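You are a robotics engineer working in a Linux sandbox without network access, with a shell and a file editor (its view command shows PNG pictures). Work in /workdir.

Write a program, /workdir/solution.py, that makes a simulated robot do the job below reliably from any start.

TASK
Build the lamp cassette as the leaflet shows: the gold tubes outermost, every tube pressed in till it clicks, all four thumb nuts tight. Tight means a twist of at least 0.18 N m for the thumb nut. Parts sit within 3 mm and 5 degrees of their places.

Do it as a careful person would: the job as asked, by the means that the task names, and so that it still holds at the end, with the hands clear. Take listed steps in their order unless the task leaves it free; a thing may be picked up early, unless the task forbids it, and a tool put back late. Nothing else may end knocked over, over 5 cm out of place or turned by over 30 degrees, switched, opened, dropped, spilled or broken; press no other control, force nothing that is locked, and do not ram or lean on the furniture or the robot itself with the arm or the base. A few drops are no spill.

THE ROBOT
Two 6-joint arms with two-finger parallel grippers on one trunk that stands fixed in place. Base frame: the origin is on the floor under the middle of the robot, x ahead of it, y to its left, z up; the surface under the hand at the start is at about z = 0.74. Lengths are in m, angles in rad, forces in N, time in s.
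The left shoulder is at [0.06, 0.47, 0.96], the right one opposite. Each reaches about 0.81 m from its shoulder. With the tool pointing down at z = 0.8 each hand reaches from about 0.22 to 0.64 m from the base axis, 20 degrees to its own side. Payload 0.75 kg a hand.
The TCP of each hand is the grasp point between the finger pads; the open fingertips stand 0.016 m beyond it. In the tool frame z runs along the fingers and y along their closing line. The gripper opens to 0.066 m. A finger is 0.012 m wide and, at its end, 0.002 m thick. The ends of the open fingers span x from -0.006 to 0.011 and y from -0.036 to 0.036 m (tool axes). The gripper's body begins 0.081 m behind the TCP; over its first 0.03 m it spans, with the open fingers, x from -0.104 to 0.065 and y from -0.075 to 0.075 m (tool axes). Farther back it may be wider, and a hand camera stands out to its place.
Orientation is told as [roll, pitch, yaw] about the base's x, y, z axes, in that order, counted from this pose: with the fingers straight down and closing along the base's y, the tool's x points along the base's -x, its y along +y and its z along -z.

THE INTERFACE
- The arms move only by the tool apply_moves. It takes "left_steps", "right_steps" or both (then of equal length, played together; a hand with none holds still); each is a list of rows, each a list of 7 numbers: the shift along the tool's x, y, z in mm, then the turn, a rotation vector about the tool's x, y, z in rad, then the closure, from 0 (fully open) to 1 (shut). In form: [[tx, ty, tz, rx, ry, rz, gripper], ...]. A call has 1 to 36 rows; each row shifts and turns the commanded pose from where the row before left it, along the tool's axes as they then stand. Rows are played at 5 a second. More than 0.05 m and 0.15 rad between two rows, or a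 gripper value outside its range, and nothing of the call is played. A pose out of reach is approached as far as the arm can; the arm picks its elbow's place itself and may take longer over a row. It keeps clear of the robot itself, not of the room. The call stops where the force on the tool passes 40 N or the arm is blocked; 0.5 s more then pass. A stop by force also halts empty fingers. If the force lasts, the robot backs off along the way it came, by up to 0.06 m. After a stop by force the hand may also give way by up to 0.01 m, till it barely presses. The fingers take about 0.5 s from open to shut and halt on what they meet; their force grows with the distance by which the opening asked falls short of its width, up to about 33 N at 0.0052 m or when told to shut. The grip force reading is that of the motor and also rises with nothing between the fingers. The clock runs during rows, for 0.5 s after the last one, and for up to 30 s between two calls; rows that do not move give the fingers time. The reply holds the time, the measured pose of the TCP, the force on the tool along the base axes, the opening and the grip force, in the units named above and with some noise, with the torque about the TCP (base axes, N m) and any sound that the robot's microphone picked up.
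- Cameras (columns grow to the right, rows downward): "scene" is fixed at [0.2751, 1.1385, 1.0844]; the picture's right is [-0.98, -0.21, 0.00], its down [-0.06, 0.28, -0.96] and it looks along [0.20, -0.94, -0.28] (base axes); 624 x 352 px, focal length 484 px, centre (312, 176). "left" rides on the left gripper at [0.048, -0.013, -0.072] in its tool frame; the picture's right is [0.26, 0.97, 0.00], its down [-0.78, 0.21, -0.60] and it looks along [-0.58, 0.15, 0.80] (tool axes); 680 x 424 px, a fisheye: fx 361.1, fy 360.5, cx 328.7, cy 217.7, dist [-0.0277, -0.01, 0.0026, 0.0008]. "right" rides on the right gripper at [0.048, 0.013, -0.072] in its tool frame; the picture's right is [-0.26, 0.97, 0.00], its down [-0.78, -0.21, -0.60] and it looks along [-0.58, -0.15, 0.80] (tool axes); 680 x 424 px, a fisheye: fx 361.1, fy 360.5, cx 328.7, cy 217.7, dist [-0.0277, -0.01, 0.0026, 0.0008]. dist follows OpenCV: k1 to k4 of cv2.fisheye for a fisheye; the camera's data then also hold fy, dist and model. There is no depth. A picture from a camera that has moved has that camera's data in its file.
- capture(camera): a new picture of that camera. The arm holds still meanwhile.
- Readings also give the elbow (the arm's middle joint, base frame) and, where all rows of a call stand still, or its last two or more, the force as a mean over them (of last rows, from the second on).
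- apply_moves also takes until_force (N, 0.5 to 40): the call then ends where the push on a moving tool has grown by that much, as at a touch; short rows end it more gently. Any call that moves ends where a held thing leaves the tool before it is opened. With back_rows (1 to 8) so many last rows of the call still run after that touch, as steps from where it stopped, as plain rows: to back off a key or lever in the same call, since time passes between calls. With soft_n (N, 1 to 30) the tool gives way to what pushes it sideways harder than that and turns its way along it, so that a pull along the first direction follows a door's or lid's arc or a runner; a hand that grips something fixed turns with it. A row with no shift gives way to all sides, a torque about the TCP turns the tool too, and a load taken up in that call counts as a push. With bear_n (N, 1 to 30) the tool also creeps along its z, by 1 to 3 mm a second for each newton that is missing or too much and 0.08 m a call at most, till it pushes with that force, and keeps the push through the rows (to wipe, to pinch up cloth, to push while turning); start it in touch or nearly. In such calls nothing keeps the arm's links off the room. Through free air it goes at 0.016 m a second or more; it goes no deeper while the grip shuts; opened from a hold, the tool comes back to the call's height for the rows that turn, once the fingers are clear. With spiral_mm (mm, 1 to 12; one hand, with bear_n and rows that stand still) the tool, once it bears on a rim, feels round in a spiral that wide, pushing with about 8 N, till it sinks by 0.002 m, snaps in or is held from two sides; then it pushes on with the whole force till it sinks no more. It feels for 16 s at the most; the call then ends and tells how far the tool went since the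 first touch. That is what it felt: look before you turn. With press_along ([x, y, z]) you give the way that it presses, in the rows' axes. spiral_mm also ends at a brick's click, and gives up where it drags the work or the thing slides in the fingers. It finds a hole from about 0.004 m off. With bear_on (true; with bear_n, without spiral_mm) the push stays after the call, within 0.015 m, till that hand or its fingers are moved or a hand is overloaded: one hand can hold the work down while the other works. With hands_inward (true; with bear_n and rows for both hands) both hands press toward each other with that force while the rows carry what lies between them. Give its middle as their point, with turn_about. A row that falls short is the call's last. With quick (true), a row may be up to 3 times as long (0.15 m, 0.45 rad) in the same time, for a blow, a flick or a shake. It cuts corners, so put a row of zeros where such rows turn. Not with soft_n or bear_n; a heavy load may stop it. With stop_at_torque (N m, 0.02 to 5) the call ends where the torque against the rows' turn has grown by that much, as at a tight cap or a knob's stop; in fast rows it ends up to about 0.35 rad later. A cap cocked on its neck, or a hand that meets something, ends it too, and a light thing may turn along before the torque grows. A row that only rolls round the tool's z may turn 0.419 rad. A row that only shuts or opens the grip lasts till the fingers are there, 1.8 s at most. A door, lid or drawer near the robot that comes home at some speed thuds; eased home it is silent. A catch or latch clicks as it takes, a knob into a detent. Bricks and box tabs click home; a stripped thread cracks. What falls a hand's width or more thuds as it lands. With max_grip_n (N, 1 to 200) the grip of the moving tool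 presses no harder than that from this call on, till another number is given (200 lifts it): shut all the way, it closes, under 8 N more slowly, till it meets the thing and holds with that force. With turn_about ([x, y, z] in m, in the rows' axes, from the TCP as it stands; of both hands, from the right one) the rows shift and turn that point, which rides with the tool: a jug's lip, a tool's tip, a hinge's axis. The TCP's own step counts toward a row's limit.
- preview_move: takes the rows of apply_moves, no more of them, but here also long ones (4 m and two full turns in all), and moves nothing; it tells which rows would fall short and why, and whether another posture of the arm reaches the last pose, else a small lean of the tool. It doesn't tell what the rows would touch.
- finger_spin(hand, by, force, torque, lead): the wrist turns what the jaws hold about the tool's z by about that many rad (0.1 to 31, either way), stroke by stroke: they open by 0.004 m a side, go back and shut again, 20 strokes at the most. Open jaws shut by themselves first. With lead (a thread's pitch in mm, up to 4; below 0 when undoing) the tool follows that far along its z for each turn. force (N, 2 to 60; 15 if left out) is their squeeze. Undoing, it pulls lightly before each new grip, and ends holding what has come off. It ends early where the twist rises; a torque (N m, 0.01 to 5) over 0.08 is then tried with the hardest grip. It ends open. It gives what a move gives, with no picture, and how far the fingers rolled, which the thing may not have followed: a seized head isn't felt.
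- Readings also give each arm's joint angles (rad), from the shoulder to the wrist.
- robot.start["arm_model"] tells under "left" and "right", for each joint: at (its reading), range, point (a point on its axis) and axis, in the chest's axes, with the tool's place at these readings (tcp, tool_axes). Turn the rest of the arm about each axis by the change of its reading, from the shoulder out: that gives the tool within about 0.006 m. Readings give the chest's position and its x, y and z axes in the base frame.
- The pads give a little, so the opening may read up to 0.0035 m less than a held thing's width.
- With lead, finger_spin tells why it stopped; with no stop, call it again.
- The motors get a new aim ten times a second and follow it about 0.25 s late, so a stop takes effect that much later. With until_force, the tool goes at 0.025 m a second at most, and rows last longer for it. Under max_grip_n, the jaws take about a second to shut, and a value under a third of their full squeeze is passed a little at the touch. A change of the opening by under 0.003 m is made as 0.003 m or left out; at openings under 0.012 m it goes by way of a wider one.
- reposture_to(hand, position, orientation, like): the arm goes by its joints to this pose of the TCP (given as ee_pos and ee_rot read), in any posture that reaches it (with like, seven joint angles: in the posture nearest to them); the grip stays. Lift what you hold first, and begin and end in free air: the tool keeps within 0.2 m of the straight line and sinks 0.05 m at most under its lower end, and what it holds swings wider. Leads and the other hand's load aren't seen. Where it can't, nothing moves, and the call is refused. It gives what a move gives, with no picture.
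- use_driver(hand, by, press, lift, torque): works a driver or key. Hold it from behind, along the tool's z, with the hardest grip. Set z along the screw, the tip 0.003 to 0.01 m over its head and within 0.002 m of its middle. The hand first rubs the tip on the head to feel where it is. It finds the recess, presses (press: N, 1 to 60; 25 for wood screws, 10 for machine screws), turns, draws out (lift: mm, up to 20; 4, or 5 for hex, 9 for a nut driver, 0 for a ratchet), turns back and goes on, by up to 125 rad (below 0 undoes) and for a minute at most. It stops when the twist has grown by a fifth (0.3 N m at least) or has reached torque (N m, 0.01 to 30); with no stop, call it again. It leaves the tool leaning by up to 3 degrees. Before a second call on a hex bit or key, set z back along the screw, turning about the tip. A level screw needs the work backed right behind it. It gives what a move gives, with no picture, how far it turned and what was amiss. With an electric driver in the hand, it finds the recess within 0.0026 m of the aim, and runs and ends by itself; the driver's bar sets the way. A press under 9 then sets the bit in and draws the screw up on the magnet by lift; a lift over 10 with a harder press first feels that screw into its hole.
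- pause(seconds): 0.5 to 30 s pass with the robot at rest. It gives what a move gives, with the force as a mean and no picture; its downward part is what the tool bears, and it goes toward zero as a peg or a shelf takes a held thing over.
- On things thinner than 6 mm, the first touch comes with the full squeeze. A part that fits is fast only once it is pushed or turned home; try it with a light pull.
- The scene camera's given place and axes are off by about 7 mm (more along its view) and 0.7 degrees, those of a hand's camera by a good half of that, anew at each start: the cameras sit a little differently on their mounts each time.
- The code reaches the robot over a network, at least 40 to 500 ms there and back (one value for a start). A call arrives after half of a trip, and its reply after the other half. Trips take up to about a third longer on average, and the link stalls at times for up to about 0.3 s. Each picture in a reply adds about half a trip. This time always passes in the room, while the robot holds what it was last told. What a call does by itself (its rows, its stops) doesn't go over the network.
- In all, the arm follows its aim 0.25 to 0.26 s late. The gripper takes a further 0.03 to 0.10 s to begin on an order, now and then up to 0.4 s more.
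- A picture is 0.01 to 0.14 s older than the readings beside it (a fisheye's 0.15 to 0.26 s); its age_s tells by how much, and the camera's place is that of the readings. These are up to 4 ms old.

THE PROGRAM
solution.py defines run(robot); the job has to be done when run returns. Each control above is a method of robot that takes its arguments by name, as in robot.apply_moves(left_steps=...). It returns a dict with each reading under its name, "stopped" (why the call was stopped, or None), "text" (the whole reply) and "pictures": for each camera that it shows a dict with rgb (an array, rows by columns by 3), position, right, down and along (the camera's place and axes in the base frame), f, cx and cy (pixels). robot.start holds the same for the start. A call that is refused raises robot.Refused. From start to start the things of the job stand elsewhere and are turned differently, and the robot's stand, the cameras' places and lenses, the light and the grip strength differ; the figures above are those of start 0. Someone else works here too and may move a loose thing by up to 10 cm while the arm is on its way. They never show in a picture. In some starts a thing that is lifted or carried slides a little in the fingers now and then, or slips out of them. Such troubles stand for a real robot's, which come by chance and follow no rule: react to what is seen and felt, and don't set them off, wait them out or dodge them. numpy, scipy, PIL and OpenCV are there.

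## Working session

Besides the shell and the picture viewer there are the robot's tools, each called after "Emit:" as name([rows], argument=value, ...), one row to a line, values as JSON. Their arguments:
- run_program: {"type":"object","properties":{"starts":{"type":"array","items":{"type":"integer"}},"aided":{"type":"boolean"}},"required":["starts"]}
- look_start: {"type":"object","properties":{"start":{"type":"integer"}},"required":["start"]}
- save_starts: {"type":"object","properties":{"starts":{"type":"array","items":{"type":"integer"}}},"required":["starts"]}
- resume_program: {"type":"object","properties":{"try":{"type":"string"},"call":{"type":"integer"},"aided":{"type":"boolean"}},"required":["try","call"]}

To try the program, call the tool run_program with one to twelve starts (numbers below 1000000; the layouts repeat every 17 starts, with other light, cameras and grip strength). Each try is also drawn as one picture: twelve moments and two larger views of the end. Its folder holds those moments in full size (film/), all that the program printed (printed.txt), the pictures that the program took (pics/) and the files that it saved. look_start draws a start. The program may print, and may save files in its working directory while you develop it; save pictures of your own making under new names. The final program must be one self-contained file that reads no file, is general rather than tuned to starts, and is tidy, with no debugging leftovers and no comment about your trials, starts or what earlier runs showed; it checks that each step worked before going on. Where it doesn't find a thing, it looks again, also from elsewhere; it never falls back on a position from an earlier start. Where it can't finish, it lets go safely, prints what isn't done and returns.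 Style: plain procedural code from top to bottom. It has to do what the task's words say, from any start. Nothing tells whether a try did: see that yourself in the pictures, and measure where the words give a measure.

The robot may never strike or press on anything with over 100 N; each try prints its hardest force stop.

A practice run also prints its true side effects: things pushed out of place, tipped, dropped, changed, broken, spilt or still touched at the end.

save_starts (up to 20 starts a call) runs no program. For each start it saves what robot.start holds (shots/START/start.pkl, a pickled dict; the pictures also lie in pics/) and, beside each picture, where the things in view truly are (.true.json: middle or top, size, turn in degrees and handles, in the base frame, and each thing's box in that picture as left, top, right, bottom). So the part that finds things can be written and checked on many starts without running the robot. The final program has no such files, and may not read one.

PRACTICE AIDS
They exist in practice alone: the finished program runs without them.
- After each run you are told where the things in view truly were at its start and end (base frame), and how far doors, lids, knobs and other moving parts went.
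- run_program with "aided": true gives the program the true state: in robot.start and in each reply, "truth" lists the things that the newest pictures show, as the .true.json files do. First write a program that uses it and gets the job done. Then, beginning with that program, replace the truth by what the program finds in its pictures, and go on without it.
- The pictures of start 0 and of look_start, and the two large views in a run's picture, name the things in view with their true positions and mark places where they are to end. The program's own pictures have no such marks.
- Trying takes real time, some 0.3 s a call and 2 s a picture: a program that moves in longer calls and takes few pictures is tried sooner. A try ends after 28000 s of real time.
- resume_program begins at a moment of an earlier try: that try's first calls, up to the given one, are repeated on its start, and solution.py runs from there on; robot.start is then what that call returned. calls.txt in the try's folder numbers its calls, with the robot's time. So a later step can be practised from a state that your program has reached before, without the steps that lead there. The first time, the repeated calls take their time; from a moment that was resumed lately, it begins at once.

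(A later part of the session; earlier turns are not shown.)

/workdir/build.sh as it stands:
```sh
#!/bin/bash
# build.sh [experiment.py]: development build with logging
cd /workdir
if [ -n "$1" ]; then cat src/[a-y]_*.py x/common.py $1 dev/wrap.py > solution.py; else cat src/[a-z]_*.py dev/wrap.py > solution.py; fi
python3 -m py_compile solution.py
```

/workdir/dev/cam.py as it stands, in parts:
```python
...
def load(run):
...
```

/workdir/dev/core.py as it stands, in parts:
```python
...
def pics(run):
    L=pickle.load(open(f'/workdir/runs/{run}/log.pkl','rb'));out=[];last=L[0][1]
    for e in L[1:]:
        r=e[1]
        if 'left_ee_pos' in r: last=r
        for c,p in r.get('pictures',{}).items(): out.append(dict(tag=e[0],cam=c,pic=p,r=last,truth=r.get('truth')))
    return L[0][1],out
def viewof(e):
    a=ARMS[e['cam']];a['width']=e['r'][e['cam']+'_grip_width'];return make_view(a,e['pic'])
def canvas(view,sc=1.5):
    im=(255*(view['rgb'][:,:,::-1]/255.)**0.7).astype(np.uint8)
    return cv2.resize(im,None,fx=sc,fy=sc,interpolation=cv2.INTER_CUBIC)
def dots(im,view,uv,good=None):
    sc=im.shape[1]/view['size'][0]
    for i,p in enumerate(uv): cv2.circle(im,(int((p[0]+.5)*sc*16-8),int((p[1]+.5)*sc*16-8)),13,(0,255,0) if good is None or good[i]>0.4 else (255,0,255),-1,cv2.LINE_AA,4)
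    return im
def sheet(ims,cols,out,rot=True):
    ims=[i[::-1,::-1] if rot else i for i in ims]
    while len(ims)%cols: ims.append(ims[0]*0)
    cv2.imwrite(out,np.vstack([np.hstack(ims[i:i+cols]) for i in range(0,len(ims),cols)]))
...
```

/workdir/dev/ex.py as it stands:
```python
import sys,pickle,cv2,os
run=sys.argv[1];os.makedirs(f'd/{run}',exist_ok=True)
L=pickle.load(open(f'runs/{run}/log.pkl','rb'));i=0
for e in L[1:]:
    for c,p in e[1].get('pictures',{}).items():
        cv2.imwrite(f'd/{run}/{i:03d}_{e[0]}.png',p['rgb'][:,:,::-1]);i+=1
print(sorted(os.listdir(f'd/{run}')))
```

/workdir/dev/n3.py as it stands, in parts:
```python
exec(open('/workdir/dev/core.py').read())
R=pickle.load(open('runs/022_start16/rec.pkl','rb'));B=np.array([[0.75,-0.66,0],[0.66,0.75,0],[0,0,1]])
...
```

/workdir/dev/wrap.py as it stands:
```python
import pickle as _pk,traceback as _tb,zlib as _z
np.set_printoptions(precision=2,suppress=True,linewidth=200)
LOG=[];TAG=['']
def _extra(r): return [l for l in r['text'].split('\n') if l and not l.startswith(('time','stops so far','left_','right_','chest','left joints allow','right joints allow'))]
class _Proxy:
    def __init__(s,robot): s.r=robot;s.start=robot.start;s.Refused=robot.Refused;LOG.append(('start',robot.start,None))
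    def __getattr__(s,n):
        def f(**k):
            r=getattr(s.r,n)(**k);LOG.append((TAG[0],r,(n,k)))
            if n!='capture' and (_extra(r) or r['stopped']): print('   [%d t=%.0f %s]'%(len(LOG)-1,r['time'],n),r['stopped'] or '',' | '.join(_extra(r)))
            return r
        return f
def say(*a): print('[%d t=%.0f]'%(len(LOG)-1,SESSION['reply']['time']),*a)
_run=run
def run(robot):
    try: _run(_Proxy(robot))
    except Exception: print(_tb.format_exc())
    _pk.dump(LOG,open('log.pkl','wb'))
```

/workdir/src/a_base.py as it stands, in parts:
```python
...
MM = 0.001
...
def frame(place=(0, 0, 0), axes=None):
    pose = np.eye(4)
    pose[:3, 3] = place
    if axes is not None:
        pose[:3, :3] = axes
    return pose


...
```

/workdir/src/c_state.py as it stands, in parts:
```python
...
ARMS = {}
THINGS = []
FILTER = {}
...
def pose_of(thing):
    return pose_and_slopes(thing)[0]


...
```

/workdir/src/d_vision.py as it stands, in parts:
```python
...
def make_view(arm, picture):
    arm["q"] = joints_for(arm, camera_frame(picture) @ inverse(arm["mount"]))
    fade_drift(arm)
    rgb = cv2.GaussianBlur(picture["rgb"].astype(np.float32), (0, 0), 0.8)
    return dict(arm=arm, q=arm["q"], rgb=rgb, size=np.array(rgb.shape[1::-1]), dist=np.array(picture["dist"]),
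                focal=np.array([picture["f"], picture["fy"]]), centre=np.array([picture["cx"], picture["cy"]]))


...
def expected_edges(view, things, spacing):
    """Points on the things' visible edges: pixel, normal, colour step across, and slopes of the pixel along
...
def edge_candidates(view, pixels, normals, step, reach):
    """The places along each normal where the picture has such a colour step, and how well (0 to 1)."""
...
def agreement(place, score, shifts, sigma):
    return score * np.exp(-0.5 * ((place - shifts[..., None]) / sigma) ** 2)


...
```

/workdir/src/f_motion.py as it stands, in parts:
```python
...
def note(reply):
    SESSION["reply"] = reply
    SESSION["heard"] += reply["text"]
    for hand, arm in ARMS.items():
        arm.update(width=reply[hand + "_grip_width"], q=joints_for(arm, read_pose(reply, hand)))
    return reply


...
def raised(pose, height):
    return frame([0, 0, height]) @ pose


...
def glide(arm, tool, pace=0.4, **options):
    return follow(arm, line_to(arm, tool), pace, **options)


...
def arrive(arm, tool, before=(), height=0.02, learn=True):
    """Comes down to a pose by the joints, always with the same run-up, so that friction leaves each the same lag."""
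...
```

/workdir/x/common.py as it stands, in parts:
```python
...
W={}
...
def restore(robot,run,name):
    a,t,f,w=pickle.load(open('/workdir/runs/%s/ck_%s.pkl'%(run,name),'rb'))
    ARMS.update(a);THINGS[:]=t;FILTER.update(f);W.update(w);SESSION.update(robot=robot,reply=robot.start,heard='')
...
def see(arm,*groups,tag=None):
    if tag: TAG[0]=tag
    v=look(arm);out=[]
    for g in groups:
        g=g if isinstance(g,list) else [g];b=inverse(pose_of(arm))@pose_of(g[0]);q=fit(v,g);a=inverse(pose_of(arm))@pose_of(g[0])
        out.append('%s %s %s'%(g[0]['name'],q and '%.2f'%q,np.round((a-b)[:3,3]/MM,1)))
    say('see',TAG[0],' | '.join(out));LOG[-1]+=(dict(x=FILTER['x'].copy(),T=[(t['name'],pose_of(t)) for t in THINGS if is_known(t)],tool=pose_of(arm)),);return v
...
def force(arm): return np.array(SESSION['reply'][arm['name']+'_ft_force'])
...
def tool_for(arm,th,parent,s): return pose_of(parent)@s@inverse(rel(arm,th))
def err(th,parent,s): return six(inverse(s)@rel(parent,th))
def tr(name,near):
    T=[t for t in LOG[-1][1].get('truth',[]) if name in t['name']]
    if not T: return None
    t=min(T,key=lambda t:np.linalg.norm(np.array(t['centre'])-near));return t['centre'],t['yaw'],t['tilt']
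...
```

Emit:
run_program(starts=[16], aided=true)

```text
start 16: the program ran to its end; ended at 149 s after 120 calls; force stops 0; side effects: lamp cover is still touched; picture: runs/027_start16/film.png
truly, at the start (base frame, m): cassette housing middle [0.399, 0.074, 0.771], turned -1.0 degrees; wire guard middle [0.446, -0.159, 0.753], turned -83.0 degrees; end cover middle [0.454, 0.577, 0.75], turned 7.0 degrees; end cover middle [0.43, -0.389, 0.75], turned -128.0 degrees; gold quartz tube middle [0.379, 0.324, 0.761], turned -96.0 degrees; ruby quartz tube middle [0.345, 0.327, 0.761], turned -96.0 degrees; ruby quartz tube middle [0.413, 0.321, 0.761], turned -96.0 degrees; ruby quartz tube middle [0.514, 0.311, 0.761], turned -96.0 degrees; ruby quartz tube middle [0.447, 0.318, 0.761], turned -96.0 degrees; gold quartz tube middle [0.481, 0.314, 0.761], turned -96.0 degrees; thumb nut middle [0.266, 0.442, 0.749], turned -104.0 degrees; thumb nut middle [0.376, 0.578, 0.749], turned -103.0 degrees; thumb nut middle [0.267, 0.494, 0.749], turned 154.0 degrees; thumb nut middle [0.247, 0.254, 0.749], turned 47.0 degrees; lamp cradle middle [0.431, 0.319, 0.749], turned -96.0 degrees; cassette leaflet middle [0.697, 0.222, 0.873], turned -87.0 degrees
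truly, at the end (base frame, m): cassette housing middle [0.399, 0.075, 0.771], turned 0.0 degrees; wire guard middle [0.446, -0.159, 0.753], turned -83.0 degrees; end cover middle [0.498, 0.077, 0.818], turned 0.0 degrees; end cover middle [0.43, -0.389, 0.75], turned -128.0 degrees; gold quartz tube middle [0.379, 0.324, 0.761], turned -96.0 degrees; ruby quartz tube middle [0.345, 0.327, 0.761], turned -96.0 degrees; ruby quartz tube middle [0.413, 0.321, 0.761], turned -96.0 degrees; ruby quartz tube middle [0.514, 0.311, 0.761], turned -96.0 degrees; ruby quartz tube middle [0.447, 0.318, 0.761], turned -96.0 degrees; gold quartz tube middle [0.481, 0.314, 0.761], turned -96.0 degrees; thumb nut middle [0.266, 0.442, 0.749], turned -104.0 degrees; thumb nut middle [0.376, 0.578, 0.749], turned -103.0 degrees; thumb nut middle [0.267, 0.494, 0.749], turned 154.0 degrees; thumb nut middle [0.247, 0.254, 0.749], turned 47.0 degrees; cassette leaflet middle [0.697, 0.222, 0.873], turned -87.0 degrees; lamp cradle middle [0.431, 0.319, 0.749], turned -96.0 degrees
47 -0.19 -0.19  0.03]
[24 t=33] width 0.0173 33.1
[27 t=36] see lifted cover 0.99 [ 1.  -0.8  0.2]
[27 t=36] in hand [ 1.13 -0.89 -0.34 -0.27 -0.14  0.14]
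[31 t=43] see over housing 0.87 [-2.1  1.6  0.2] | cover 0.99 [ 0.3 -0.   0.1]
[33 t=45] arr [-0.25  0.7  22.25  0.08  0.26 -0.09]
[35 t=46] see gate housing 0.80 [ 0.1  0.5 -0.1] | cover 0.99 [ 0.2 -0.   0.1]
[35 t=46] err [ 0.54  0.93 21.24  0.02  0.3  -0.1 ]
[37 t=49] arr [-0.3  -0.04 23.78  0.07  0.01 -0.14]
[39 t=50] see gate housing 0.79 [-0.3 -0.   0. ] | cover 0.97 [ 0.1 -0.   0. ]
[39 t=50] err [-0.28  0.67 21.51 -0.11  0.42 -0.08]
[41 t=53] arr [-0.58  0.09 23.39 -0.13 -0.04 -0.03]
[43 t=54] see gate housing 0.80 [-0.1  0.2 -0.2] | cover 0.98 [ 0.1 -0.   0. ]
[43 t=54] err [-0.55  0.83 21.   -0.16  0.42 -0.08]
[43 t=54] checkpoint cover
-2 -0.7 [-1.6  -0.8  13.62  0.   -0.24 -0.09] [ 3.7 -4.   3.9] PASS
-2 0 [-1.68 -0.52 14.14 -0.05 -0.02  0.02] [ 4.7 -3.3  3.4] PASS
-2 0.6 [-1.73 -0.22 14.03 -0.28  0.04  0.05] [ 4.4 -4.7  3.6] PASS
-2 1.3 [-1.66 -0.07 15.21 -0.22 -0.17 -0.17] [ 3.  -3.6  2.6] PASS
-2 2 [-1.99  0.2  15.09 -0.52 -0.21 -0.17] [ 4.5 -4.   3.6] PASS
-1.3 -0.7 [ 0.57 -1.5  18.56 -0.52 -0.5   0.06] [ 4.2 -2.   8.2] 
-1.3 0 [-1.91  0.11 12.87  0.25  0.13 -0.07] [ 0.2 -0.9  2.7] PASS
-1.3 0.6 [-1.22  0.12 13.63 -0.22 -0.01 -0.04] [ 4.1 -3.7  3.4] PASS
-1.3 1.3 [-1.88  0.96 13.55 -0.16  0.16 -0.15] [ 2. -2.  3.] PASS
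-1.3 2 [ 0.65  0.56 18.97 -0.63 -0.27  0.16] [ 5.3 -2.9  8.9] 
-0.6 -0.7 [ 0.81 -1.56 18.79 -0.27 -0.24 -0.  ] [ 4.5 -3.4  8.7] 
-0.6 0 [ 0.52 -1.31 18.7  -0.28 -0.25  0.28] [-1.3 -1.2  8.8] 
-0.6 0.6 [ 0.79 -0.85 18.47 -0.22 -0.51 -0.16] [ 3.9 -1.9  9.2] 
-0.6 1.3 [ 0.09  0.84 18.12 -0.27 -0.01 -0.02] [ 3.9 -2.4  9.9] 
-0.6 2 [-0.05  1.19 16.9  -0.28 -0.23  0.03] [ 2.  -2.1  7. ] 
0 -0.7 [ 1.28 -1.53 18.37 -0.5  -0.27 -0.22] [ 3.2 -2.5  7.3] 
0 0 [ 1.52 -0.9  18.07 -0.51 -0.39  0.14] [-0.6 -0.1  7.8] 
0 0.6 [ 1.45 -0.57 18.18 -0.5  -0.17  0.08] [ 3.9 -3.4  9.7] 
0 1.3 [ 0.7   0.48 17.8  -0.16 -0.29 -0.11] [ 1.  -0.7  8.8] 
0 2 [ 0.17  1.25 16.81 -0.16 -0.23 -0.02] [ 3.5 -3.   6.1] 
0.7 -0.7 [ 1.64 -2.31 17.96 -0.57 -0.39  0.09] [ 3.9 -2.6  8.9] 
0.7 0 [ 0.98 -0.87 17.71 -0.09 -0.13 -0.14] [-0.8  0.8  8.6] 
0.7 0.6 [ 1.64 -0.43 17.49 -0.16 -0.35 -0.03] [ 5.5 -3.7  9.6] 
0.7 1.3 [ 1.84  0.44 17.7  -0.27 -0.12  0.02] [ 4.7 -2.1 12.4] 
0.7 2 [ 1.76  1.64 17.6  -0.22 -0.23  0.04] [-1.6  1.2  6.3] 
[120 t=148] see gate housing 0.79 [-1.   0.5 -0.2] | cover 0.74 [ 0.  -0.  -0.1]
```

```bash
cd /workdir && sed -n '5,12p' runs/027_start16/printed.txt | cut -c1-200; python3 dev/ex.py 027_start16 | tr '\n' ' '; cat > dev/ov.py <<'E'
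# ov.py run out tags... : overlay the logged estimates on logged pictures
exec(open('/workdir/dev/core.py').read())
run,out=sys.argv[1:3];idx=[int(a) for a in sys.argv[3:]]
G=pickle.load(open(f'runs/{run}/log.pkl','rb'));ims=[]
ck=sorted(glob.glob(f'runs/{run}/ck_*.pkl'))[0];a,t,f,w=pickle.load(open(ck,'rb'));ARMS.update(a);FILTER.update(f)
for i in idx:
    e=G[i];cam=e[2][1]['camera'];arm=ARMS[cam];last=[x[1] for x in G[:i] if 'left_ee_pos' in x[1]][-1];arm['width']=last[cam+'_grip_width']
    v=make_view(arm,e[1]['pictures'][cam]);FILTER['x']=e[3]['x'].copy();THINGS[:]=t
    for th,(n,p) in zip(THINGS,e[3]['T']): th.update(parent=None,base=p);FILTER['x'][th['slot']]=0
    im=canvas(v,1.6)
    for th in THINGS:
        try: px,nr,st,sl=expected_edges(v,[th],5)
        except Exception: continue
        if len(px): pl,sc=edge_candidates(v,px,nr,st,4);dots(im,v,px,agreement(pl,sc,np.zeros(len(px)),1.0).max(1))
    ims.append(im)
sheet(ims,min(len(ims),2),out)
E
python3 dev/ov.py 027_start16 v/s.png 31 43
```

```text
[0.27 0.44 1.05] [0.2716, 0.4375, 1.0425]
[0.2731, 0.4371, 1.0412]
[13 t=19] choose cover cost 2.7 yaw 90 lean -15
[17 t=25] see hover cover 0.94 [ 0.7  3.4 -4.3]
[21 t=29] see near cover 0.99 [ 0.1  0.  -0.3]
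[23 t=32] at [ 0.32  0.08 -0.47 -0.19 -0.19  0.03]
[24 t=33] width 0.0173 33.1
[27 t=36] see lifted cover 0.99 [ 1.  -0.8  0.2]
['000_.png', '001_.png', '002_.png', '003_hover.png', '004_near.png', '005_lifted.png', '006_over.png', '007_gate.png', '008_gate.png', '009_gate.png', '010_gate.png'] 
```

View /workdir/v/s.png

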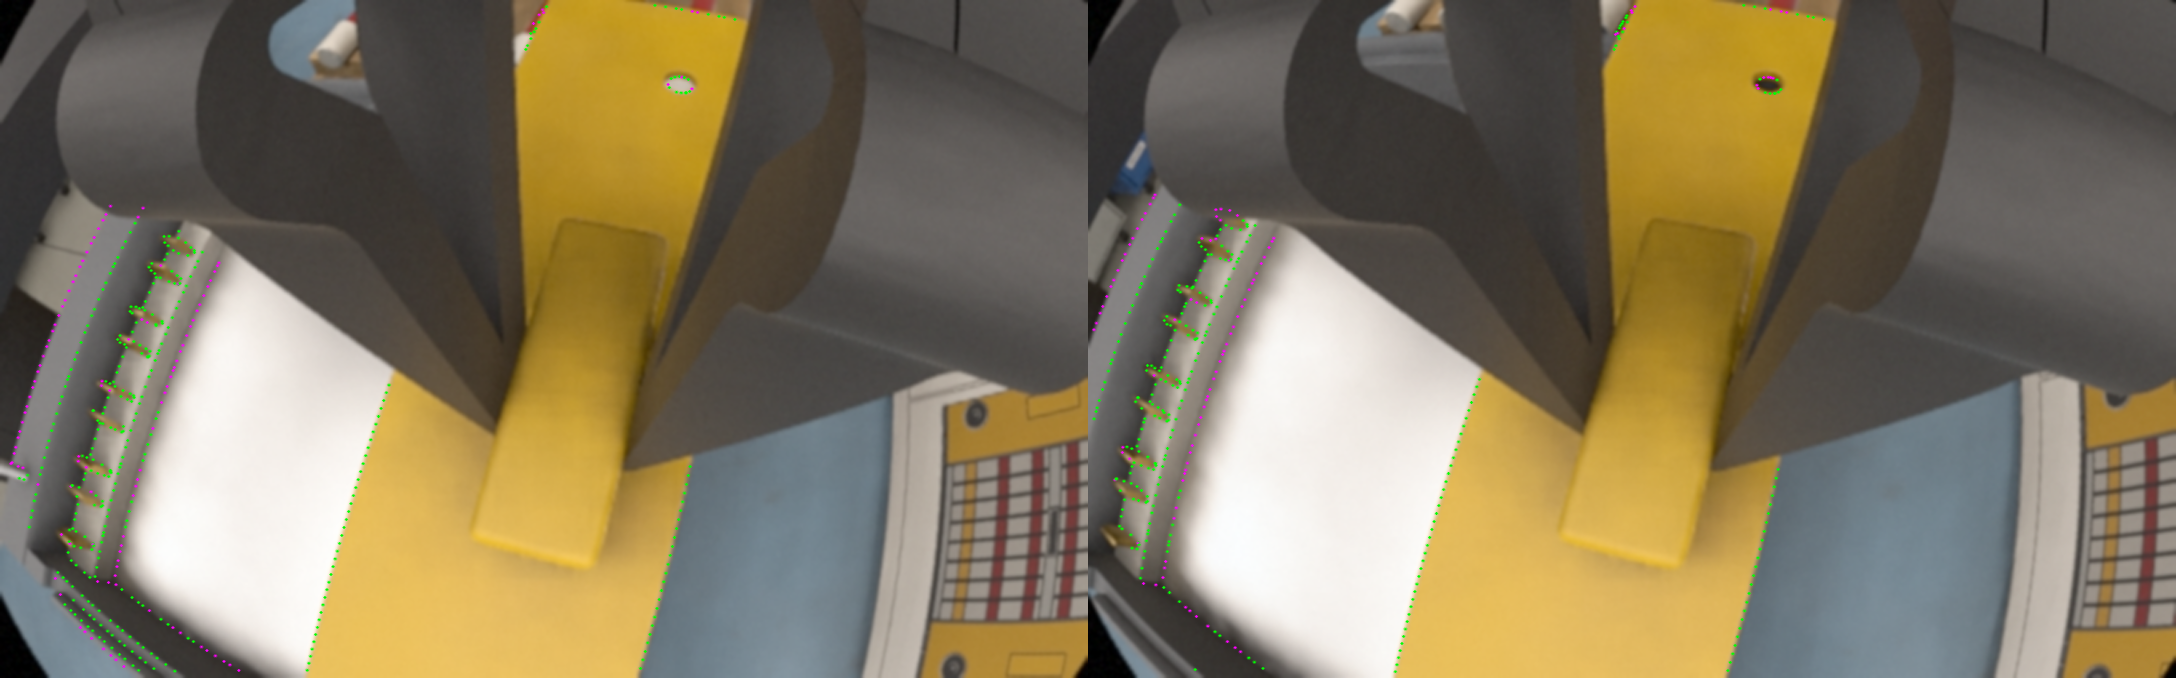

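```bash
cd /workdir && cat > x/cover4.py <<'E'
def run(robot):
    restore(robot,'027_start16','cover');L=ARMS['left'];H=W['housing'];C=W['covers'][0];s=W['s']
    for dx,dy in ((0,0),(-1.75,2),(-3.5,0),(-1.75,-2),(1,1.5),(-3,-1.5)):
        T=frame(pose_of(H)[:3,:3]@[dx*MM,dy*MM,0])@tool_for(L,C,H,s)
        arrive(L,raised(T,0.020),learn=False);say(dx,dy,err(C,H,s),force(L))
        note(robot.apply_moves(left_steps=[[0,0,0,0,0,0,1]]*2,bear_n=4,spiral_mm=4,press_along=list(-pose_of(L)[2,:3])));L['aim']=L['q']
        say('   ->',err(C,H,s),force(L))
        glide(L,raised(pose_of(L),0.03-err(C,H,s)[2]*MM));see(L,C,tag='up');print(tr('housing',[0,0,0]))
E
./build.sh x/cover4.py
```

```text
(no output)
```

Emit:
resume_program(try="027_start16", call=43, aided=true)

```text
start 16: the program ran to its end; ended at 158 s after 36 calls; force stops 0; side effects: lamp cover is still touched; picture: runs/028_start16/film.png
truly, at the start (base frame, m): cassette housing middle [0.399, 0.074, 0.771], turned -1.0 degrees; wire guard middle [0.446, -0.159, 0.753], turned -83.0 degrees; end cover middle [0.454, 0.577, 0.75], turned 7.0 degrees; end cover middle [0.43, -0.389, 0.75], turned -128.0 degrees; gold quartz tube middle [0.379, 0.324, 0.761], turned -96.0 degrees; ruby quartz tube middle [0.345, 0.327, 0.761], turned -96.0 degrees; ruby quartz tube middle [0.413, 0.321, 0.761], turned -96.0 degrees; ruby quartz tube middle [0.514, 0.311, 0.761], turned -96.0 degrees; ruby quartz tube middle [0.447, 0.318, 0.761], turned -96.0 degrees; gold quartz tube middle [0.481, 0.314, 0.761], turned -96.0 degrees; thumb nut middle [0.266, 0.442, 0.749], turned -104.0 degrees; thumb nut middle [0.376, 0.578, 0.749], turned -103.0 degrees; thumb nut middle [0.267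, 0.494, 0.749], turned 154.0 degrees; thumb nut middle [0.247, 0.254, 0.749], turned 47.0 degrees; lamp cradle middle [0.431, 0.319, 0.749], turned -96.0 degrees; cassette leaflet middle [0.697, 0.222, 0.873], turned -87.0 degrees
truly, at the end (base frame, m): cassette housing middle [0.397, 0.077, 0.771], turned 1.0 degrees; wire guard middle [0.446, -0.159, 0.753], turned -83.0 degrees; end cover middle [0.486, 0.072, 0.822], turned -1.0 degrees; end cover middle [0.43, -0.389, 0.75], turned -128.0 degrees; gold quartz tube middle [0.379, 0.324, 0.761], turned -96.0 degrees; ruby quartz tube middle [0.345, 0.327, 0.761], turned -96.0 degrees; ruby quartz tube middle [0.413, 0.321, 0.761], turned -96.0 degrees; ruby quartz tube middle [0.514, 0.311, 0.761], turned -96.0 degrees; ruby quartz tube middle [0.447, 0.318, 0.761], turned -96.0 degrees; gold quartz tube middle [0.481, 0.314, 0.761], turned -96.0 degrees; thumb nut middle [0.266, 0.442, 0.749], turned -104.0 degrees; thumb nut middle [0.376, 0.578, 0.749], turned -103.0 degrees; thumb nut middle [0.267, 0.494, 0.749], turned 154.0 degrees; thumb nut middle [0.247, 0.254, 0.749], turned 47.0 degrees; cassette leaflet middle [0.697, 0.222, 0.873], turned -87.0 degrees; lamp cradle middle [0.431, 0.319, 0.749], turned -96.0 degrees
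0.0012, -0.0014]
[3 t=75]    -> [-1.81 -1.15 -0.32 -3.16 -1.42  0.74] [-10.3   5.2  11.4]
[6 t=78] see up cover 0.42 [-0. -0.  0.]
([0.397, 0.077, 0.771], 0.0, 0)
[8 t=81] -1.75 2 [-0.62  2.19 22.87 -0.38 -0.44 -0.18] [ 3.6 -1.5  6.2]
   [9 t=89 apply_moves] stopped in row 2 (left hand): it sank and bears again, or is held from two sides; the commanded pose is now the measured one the left tool went since the first touch: [0.0002, 0.0002, -0.0114] | stopped in row 2 (left hand): it sank and bears again, or is held from two sides; the commanded pose is now the measured one
[9 t=89]    -> [-0.36  2.31 11.15 -0.09  0.01  0.85] [ 7.7 -6.3  1.6]
[12 t=92] see up cover 0.50 [-0.1  0.   0. ]
([0.397, 0.077, 0.771], 1.0, 0)
[14 t=94] -3.5 0 [-2.89 -0.47 22.54 -0.31 -0.11 -0.14] [ 3.9 -3.5  4.7]
   [15 t=109 apply_moves] stopped in row 2 (left hand): it sank and bears again, or is held from two sides; the commanded pose is now the measured one the left tool went since the first touch: [0.0003, 0.0067, -0.0228] | stopped in row 2 (left hand): it sank and bears again, or is held from two sides; the commanded pose is now the measured one
[15 t=109]    -> [-2.19  5.29 -0.47 -1.35  0.06  0.7 ] [ 2.2 -1.7  2.3]
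[18 t=112] see up cover 0.63 [ 0. -0. -0.]
([0.397, 0.077, 0.771], 1.0, 0)
[20 t=115] -1.75 -2 [-1.62 -1.91 20.04  0.11  0.01  0.  ] [ 4.1 -4.   3.7]
   [21 t=125 apply_moves]  the left tool went since the first touch: [-0.0087, -0.0028, -0.0012]
[21 t=125]    -> [-9.11 -5.96 17.27 -0.79 -0.34 -0.08] [ 8.3 -9.9  6.1]
[24 t=128] see up cover 0.69 [ 0. -0. -0.]
([0.397, 0.077, 0.771], 1.0, 0)
[26 t=130] 1 1.5 [ 2.62  3.48 20.17  0.13  0.08  0.42] [ 4.5 -2.7  3.6]
   [27 t=139 apply_moves] stopped in row 2 (left hand): it sank and bears again, or is held from two sides; the commanded pose is now the measured one the left tool went since the first touch: [-0.0054, 0.0022, -0.0183] | stopped in row 2 (left hand): it sank and bears again, or is held from two sides; the commanded pose is now the measured one
[27 t=139]    -> [-1.88  3.65 -0.31 -0.84  0.51  0.96] [-0.4 -0.3  3.8]
[30 t=142] see up cover 0.66 [ 0.  0. -0.]
([0.397, 0.077, 0.771], 1.0, 0)
[32 t=145] -3 -1.5 [-3.08 -1.28 19.59  0.3  -0.04 -0.15] [ 0.4 -1.3  3.5]
   [33 t=155 apply_moves]  the left tool went since the first touch: [-0.0087, -0.0031, -0.0005]
[33 t=155]    -> [-10.11  -6.25  17.3   -0.73  -0.52   0.31] [ 9.2 -9.   5.8]
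[36 t=157] see up cover 0.68 [ 0. -0. -0.]
([0.397, 0.077, 0.771], 1.0, 0)
```

```bash
cd /workdir && ls && wc -l src/*.py x/*.py dev/*.py && cat build.sh && cat src/a_base.py src/b_shapes.py
```

```text
__pycache__
build.sh
d
dev
lay.py
pics
runs
shots
solution.py
src
start0
v
x
    64 src/a_base.py
   125 src/b_shapes.py
   179 src/c_state.py
   215 src/d_vision.py
   179 src/f_motion.py
   116 x/common.py
     9 x/cover2.py
    17 x/cover3.py
     8 x/cover4.py
     8 x/guard1.py
    15 x/noise.py
    22 x/nut1.py
     7 x/raw.py
    27 x/repost.py
    12 x/servo.py
     8 x/survey.py
    26 x/tube1.py
    29 dev/ba0.py
    26 dev/ba1.py
    28 dev/ba2.py
    54 dev/ba3.py
    14 dev/ba4.py
    46 dev/ba5.py
    27 dev/cam.py
    28 dev/core.py
    18 dev/crop.py
    55 dev/dims.py
    16 dev/em.py
     7 dev/ex.py
    15 dev/f1.py
    21 dev/f2.py
   150 dev/fit.py
    12 dev/g1.py
    21 dev/g2.py
    29 dev/g3.py
    20 dev/g4.py
    14 dev/g5.py
    56 dev/k2.py
    35 dev/kin.py
    41 dev/lib0.py
    92 dev/lib1.py
    23 dev/map.py
    41 dev/mk.py
    10 dev/n1.py
    25 dev/n2.py
     4 dev/n3.py
    16 dev/ov.py
    18 dev/plot.py
    14 dev/sheet.py
    15 dev/t1.py
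    17 dev/t2.py
    23 dev/t3.py
    20 dev/t4.py
    18 dev/wrap.py
  2135 total
#!/bin/bash
# build.sh [experiment.py]: development build with logging
cd /workdir
if [ -n "$1" ]; then cat src/[a-y]_*.py x/common.py $1 dev/wrap.py > solution.py; else cat src/[a-z]_*.py dev/wrap.py > solution.py; fi
python3 -m py_compile solution.py
"""Builds the lamp cassette: six tubes, the wire guard, two end covers and four thumb nuts.

The parts are known as small solid models. Their edges are fitted to the hand cameras' pictures, and one
Kalman filter keeps the poses of the parts together with the errors of both arms and their cameras.
"""
import cv2
import numpy as np
from scipy.spatial.transform import Rotation

MM = 0.001
DEG = np.pi / 180
TABLE = 0.74
HANDS = ("left", "right")
DOWN = np.diag([-1.0, 1.0, -1.0])


# ---------------------------------------------------------------- geometry

def turn(vector):
    return cv2.Rodrigues(np.asarray(vector, float))[0]


def turn_of(matrix):
    return Rotation.from_matrix(matrix[:3, :3]).as_rotvec()


def rot_y(angle):
    return turn([0, angle, 0])


def rot_z(angle):
    return turn([0, 0, angle])


def frame(place=(0, 0, 0), axes=None):
    pose = np.eye(4)
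    pose[:3, 3] = place
    if axes is not None:
        pose[:3, :3] = axes
    return pose


def inverse(pose):
    return frame(-pose[:3, :3].T @ pose[:3, 3], pose[:3, :3].T)


def carry(pose, points):
    return np.asarray(points, float) @ pose[:3, :3].T + pose[:3, 3]


def unit(vectors):
    return vectors / (np.linalg.norm(vectors, axis=-1, keepdims=True) + 1e-12)


def heading(pose):
    return np.arctan2(pose[1, 0], pose[0, 0])


def twists(pose):
    """World twists (velocity at the origin, spin) of small shifts and turns along a pose's own axes."""
    axes = pose[:3, :3]
    return np.block([[axes, np.cross(pose[:3, 3], axes.T).T], [np.zeros((3, 3)), axes]])


# ---------------------------------------------------------------- models of the parts (mm)

COLOURS = dict(table=(86, 108, 123), grey=(84, 85, 87), rail=(140, 134, 122), mirror=(175, 173, 170),
               brass=(122, 92, 40), steel=(186, 187, 189), wood=(110, 84, 54), white=(208, 202, 188),
               ruby=(138, 42, 37), gold=(130, 88, 16), yellow=(185, 140, 27), black=(48, 48, 48),
               hole=(68, 66, 60), finger=(28, 28, 28))
METALS = ("brass", "steel", "gold")
PITCH = 34.0
TUBE_IN_CRADLE = 20.7
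TUBE_IN_CLIPS = 28.2
GUARD_SEAT = 38.9
COVER_SEAT = 46.1
PLATE = 1.5
STUD_X, STUD_Y, STUD_TOP = 110.0, 80.0, 63.5
HOLE_X = 12.1
FINGERTIP = 15.0


def solid(bottom, top, colour, smooth=False):
    """A convex body between two polygons; the edges along a smooth one show only as its outline."""
    bottom, top = np.array(bottom, float) * MM, np.array(top, float) * MM
    corners = np.vstack([bottom, top])
    centre = corners.mean(0)
    count = len(bottom)
    end = np.cross(bottom[1] - bottom[0], bottom[2] - bottom[1])
    normals = unit(np.vstack([np.cross(np.roll(bottom, -1, 0) - bottom, top - bottom), end, end]))
    anchors = np.vstack([bottom, bottom[0], top[0]])
    normals *= np.sign(((anchors - centre) * normals).sum(1))[:, None]
    edges = []
    for i in range(count):
        j = (i + 1) % count
        edges += [(bottom[i], bottom[j], normals[i], normals[count], False),
                  (top[i], top[j], normals[i], normals[count + 1], False),
                  (bottom[i], top[i], normals[i - 1], normals[i], smooth)]
    return dict(normals=normals, levels=(anchors * normals).sum(1), edges=edges, colour=colour, centre=centre,
                corners=corners, radius=np.linalg.norm(corners - centre, axis=1).max())


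def rectangle(x0, x1, y0, y1, z):
    return [(x0, y0, z), (x1, y0, z), (x1, y1, z), (x0, y1, z)]


def box(x0, x1, y0, y1, z0, z1, colour):
    return solid(rectangle(x0, x1, y0, y1, z0), rectangle(x0, x1, y0, y1, z1), colour)


def rod(start, end, radius, colour, sides=16):
    across = np.linalg.svd([np.subtract(end, start)])[2][1:]
    angles = np.arange(sides) * 2 * np.pi / sides
    ring = np.c_[np.cos(angles), np.sin(angles)] @ across * radius * (1 + 3.3 / sides ** 2)
    return solid(ring + start, ring + end, colour, smooth=True)


def shape(solids):
    """Solids with points along their edges: place, way, the two faces, smooth, solid's number, length."""
    rows = []
    for number, body in enumerate(solids):
        for start, end, face_a, face_b, smooth in body["edges"]:
            length = np.linalg.norm(end - start)
            count = int(np.ceil(length / (1.5 * MM)))
            rest = np.r_[(end - start) / length, face_a, face_b, smooth, number, length / count]
            rows.append(np.c_[start + np.outer((np.arange(count) + 0.5) / count, end - start), np.tile(rest, (count, 1))])
    rows = np.vstack(rows)
    return dict(solids=solids, point=rows[:, :3], way=rows[:, 3:6], faces=(rows[:, 6:9], rows[:, 9:12]),
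                smooth=rows[:, 12] > 0, number=rows[:, 13].astype(int), length=rows[:, 14],
                lot=np.arange(len(rows)) * 0.618034 % 1, centres=np.array([b["centre"] for b in solids]),
                radii=np.array([b["radius"] for b in solids]), low=rows[:, :3].min(0), high=rows[:, :3].max(0))


def housing_shape():
    solids = [box(-97, 97, -109, 109, 0, 7, "mirror")]
    for a in (-1, 1):
        solids += [box(a * 97, a * 125, -117.2, 117.2, 0, COVER_SEAT, "grey"),
                   box(-97, 97, a * 109, a * 117.2, 0, GUARD_SEAT, "grey"),
                   box(-68, 68, a * 114, a * 117.2, GUARD_SEAT, 47.2, "grey"),
                   box(a * 74, a * 97, -109, 109, 7, 19.8, "rail")]
        for b in (-1, 1):
            solids += [box(a * 79.5, a * 97, b * 109, b * 117.2, GUARD_SEAT, 44.3, "grey"),
                       rod((a * STUD_X, b * STUD_Y, COVER_SEAT), (a * STUD_X, b * STUD_Y, STUD_TOP), 2.4, "steel", 12)]
            for y in (np.arange(6) - 2.5) * PITCH:
                solids.append(box(a * 78.9, a * 91.4, y + b * 8.8, y + b * 11.4, 19.8, 31, "brass"))
    return shape(solids)


def cradle_shape():
    solids = [box(-96.5, 96.5, -104, 104, 0, 8, "wood")]
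    for a in (-1, 1):
        for y in (np.arange(7) - 3) * PITCH:
            solids.append(box(a * 75, a * 92.2, max(y - 8.9, -104), min(y + 8.9, 104), 8, 19.2, "wood"))
    return shape(solids)


def tube_shape(colour):
    caps = [rod((a * 73, 0, 0), (a * 95, 0, 0), 7.9, "white") for a in (-1, 1)]
    return shape([rod((-73, 0, 0), (73, 0, 0), 5.7, colour)] + caps)


def guard_shape():
    solids = [box(-68.4, 68.4, -5.7, 5.7, 2.5, 3, "steel"), box(-19.3, 19.3, -5.5, 5.5, 3, 25, "black")]
    for a in (-1, 1):
        solids += [box(a * 68.4, a * 78.1, -112, 112, 2.5, 3, "steel"),
                   box(-68.4, 68.4, a * 104.3, a * 112, 2.5, 3, "steel")]
    for x in (np.arange(7) - 3) * 17.0:
        solids.append(rod((x, -104.3, 2), (x, 104.3, 2), 1.0, "steel", 8))
    return shape(solids)


def cover_shape():
    holes = [rod((HOLE_X, a * STUD_Y, PLATE - 0.1), (HOLE_X, a * STUD_Y, PLATE + 0.05), 2.9, "hole") for a in (-1, 1)]
    return shape([box(-27.1, 27.1, -111.7, 111.7, 0, PLATE, "yellow"), box(0, 16, -26, 26, PLATE, 20, "yellow")] + holes)


def nut_shape():
    return shape([rod((0, 0, 7.5), (0, 0, 18), 12.7, "black", 24), rod((0, 0, 0), (0, 0, 7.5), 7, "black"),
                  rod((0, 0, 17.9), (0, 0, 18.05), 4.5, "brass"), rod((0, 0, 17.9), (0, 0, 18.1), 2.7, "finger")])


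def finger_shape(side):
    """A finger with its pad at y = 0: the tapering end, and a hull round the rest."""
    sections = [(-4.4, 5.6, 0, 1.1, FINGERTIP), (-14.1, 12.3, 2.8, 13.9, -15), (-23, 18.5, 5.3, 25.5, -42),
                (-30, 27, 6.2, 34, -52), (-30, 27, 8.8, 36, -80)]
    rings = [rectangle(x0, x1, side * y0, side * y1, z) for x0, x1, y0, y1, z in sections]
    return shape([solid(lower, upper, "finger") for lower, upper in zip(rings, rings[1:])])
```

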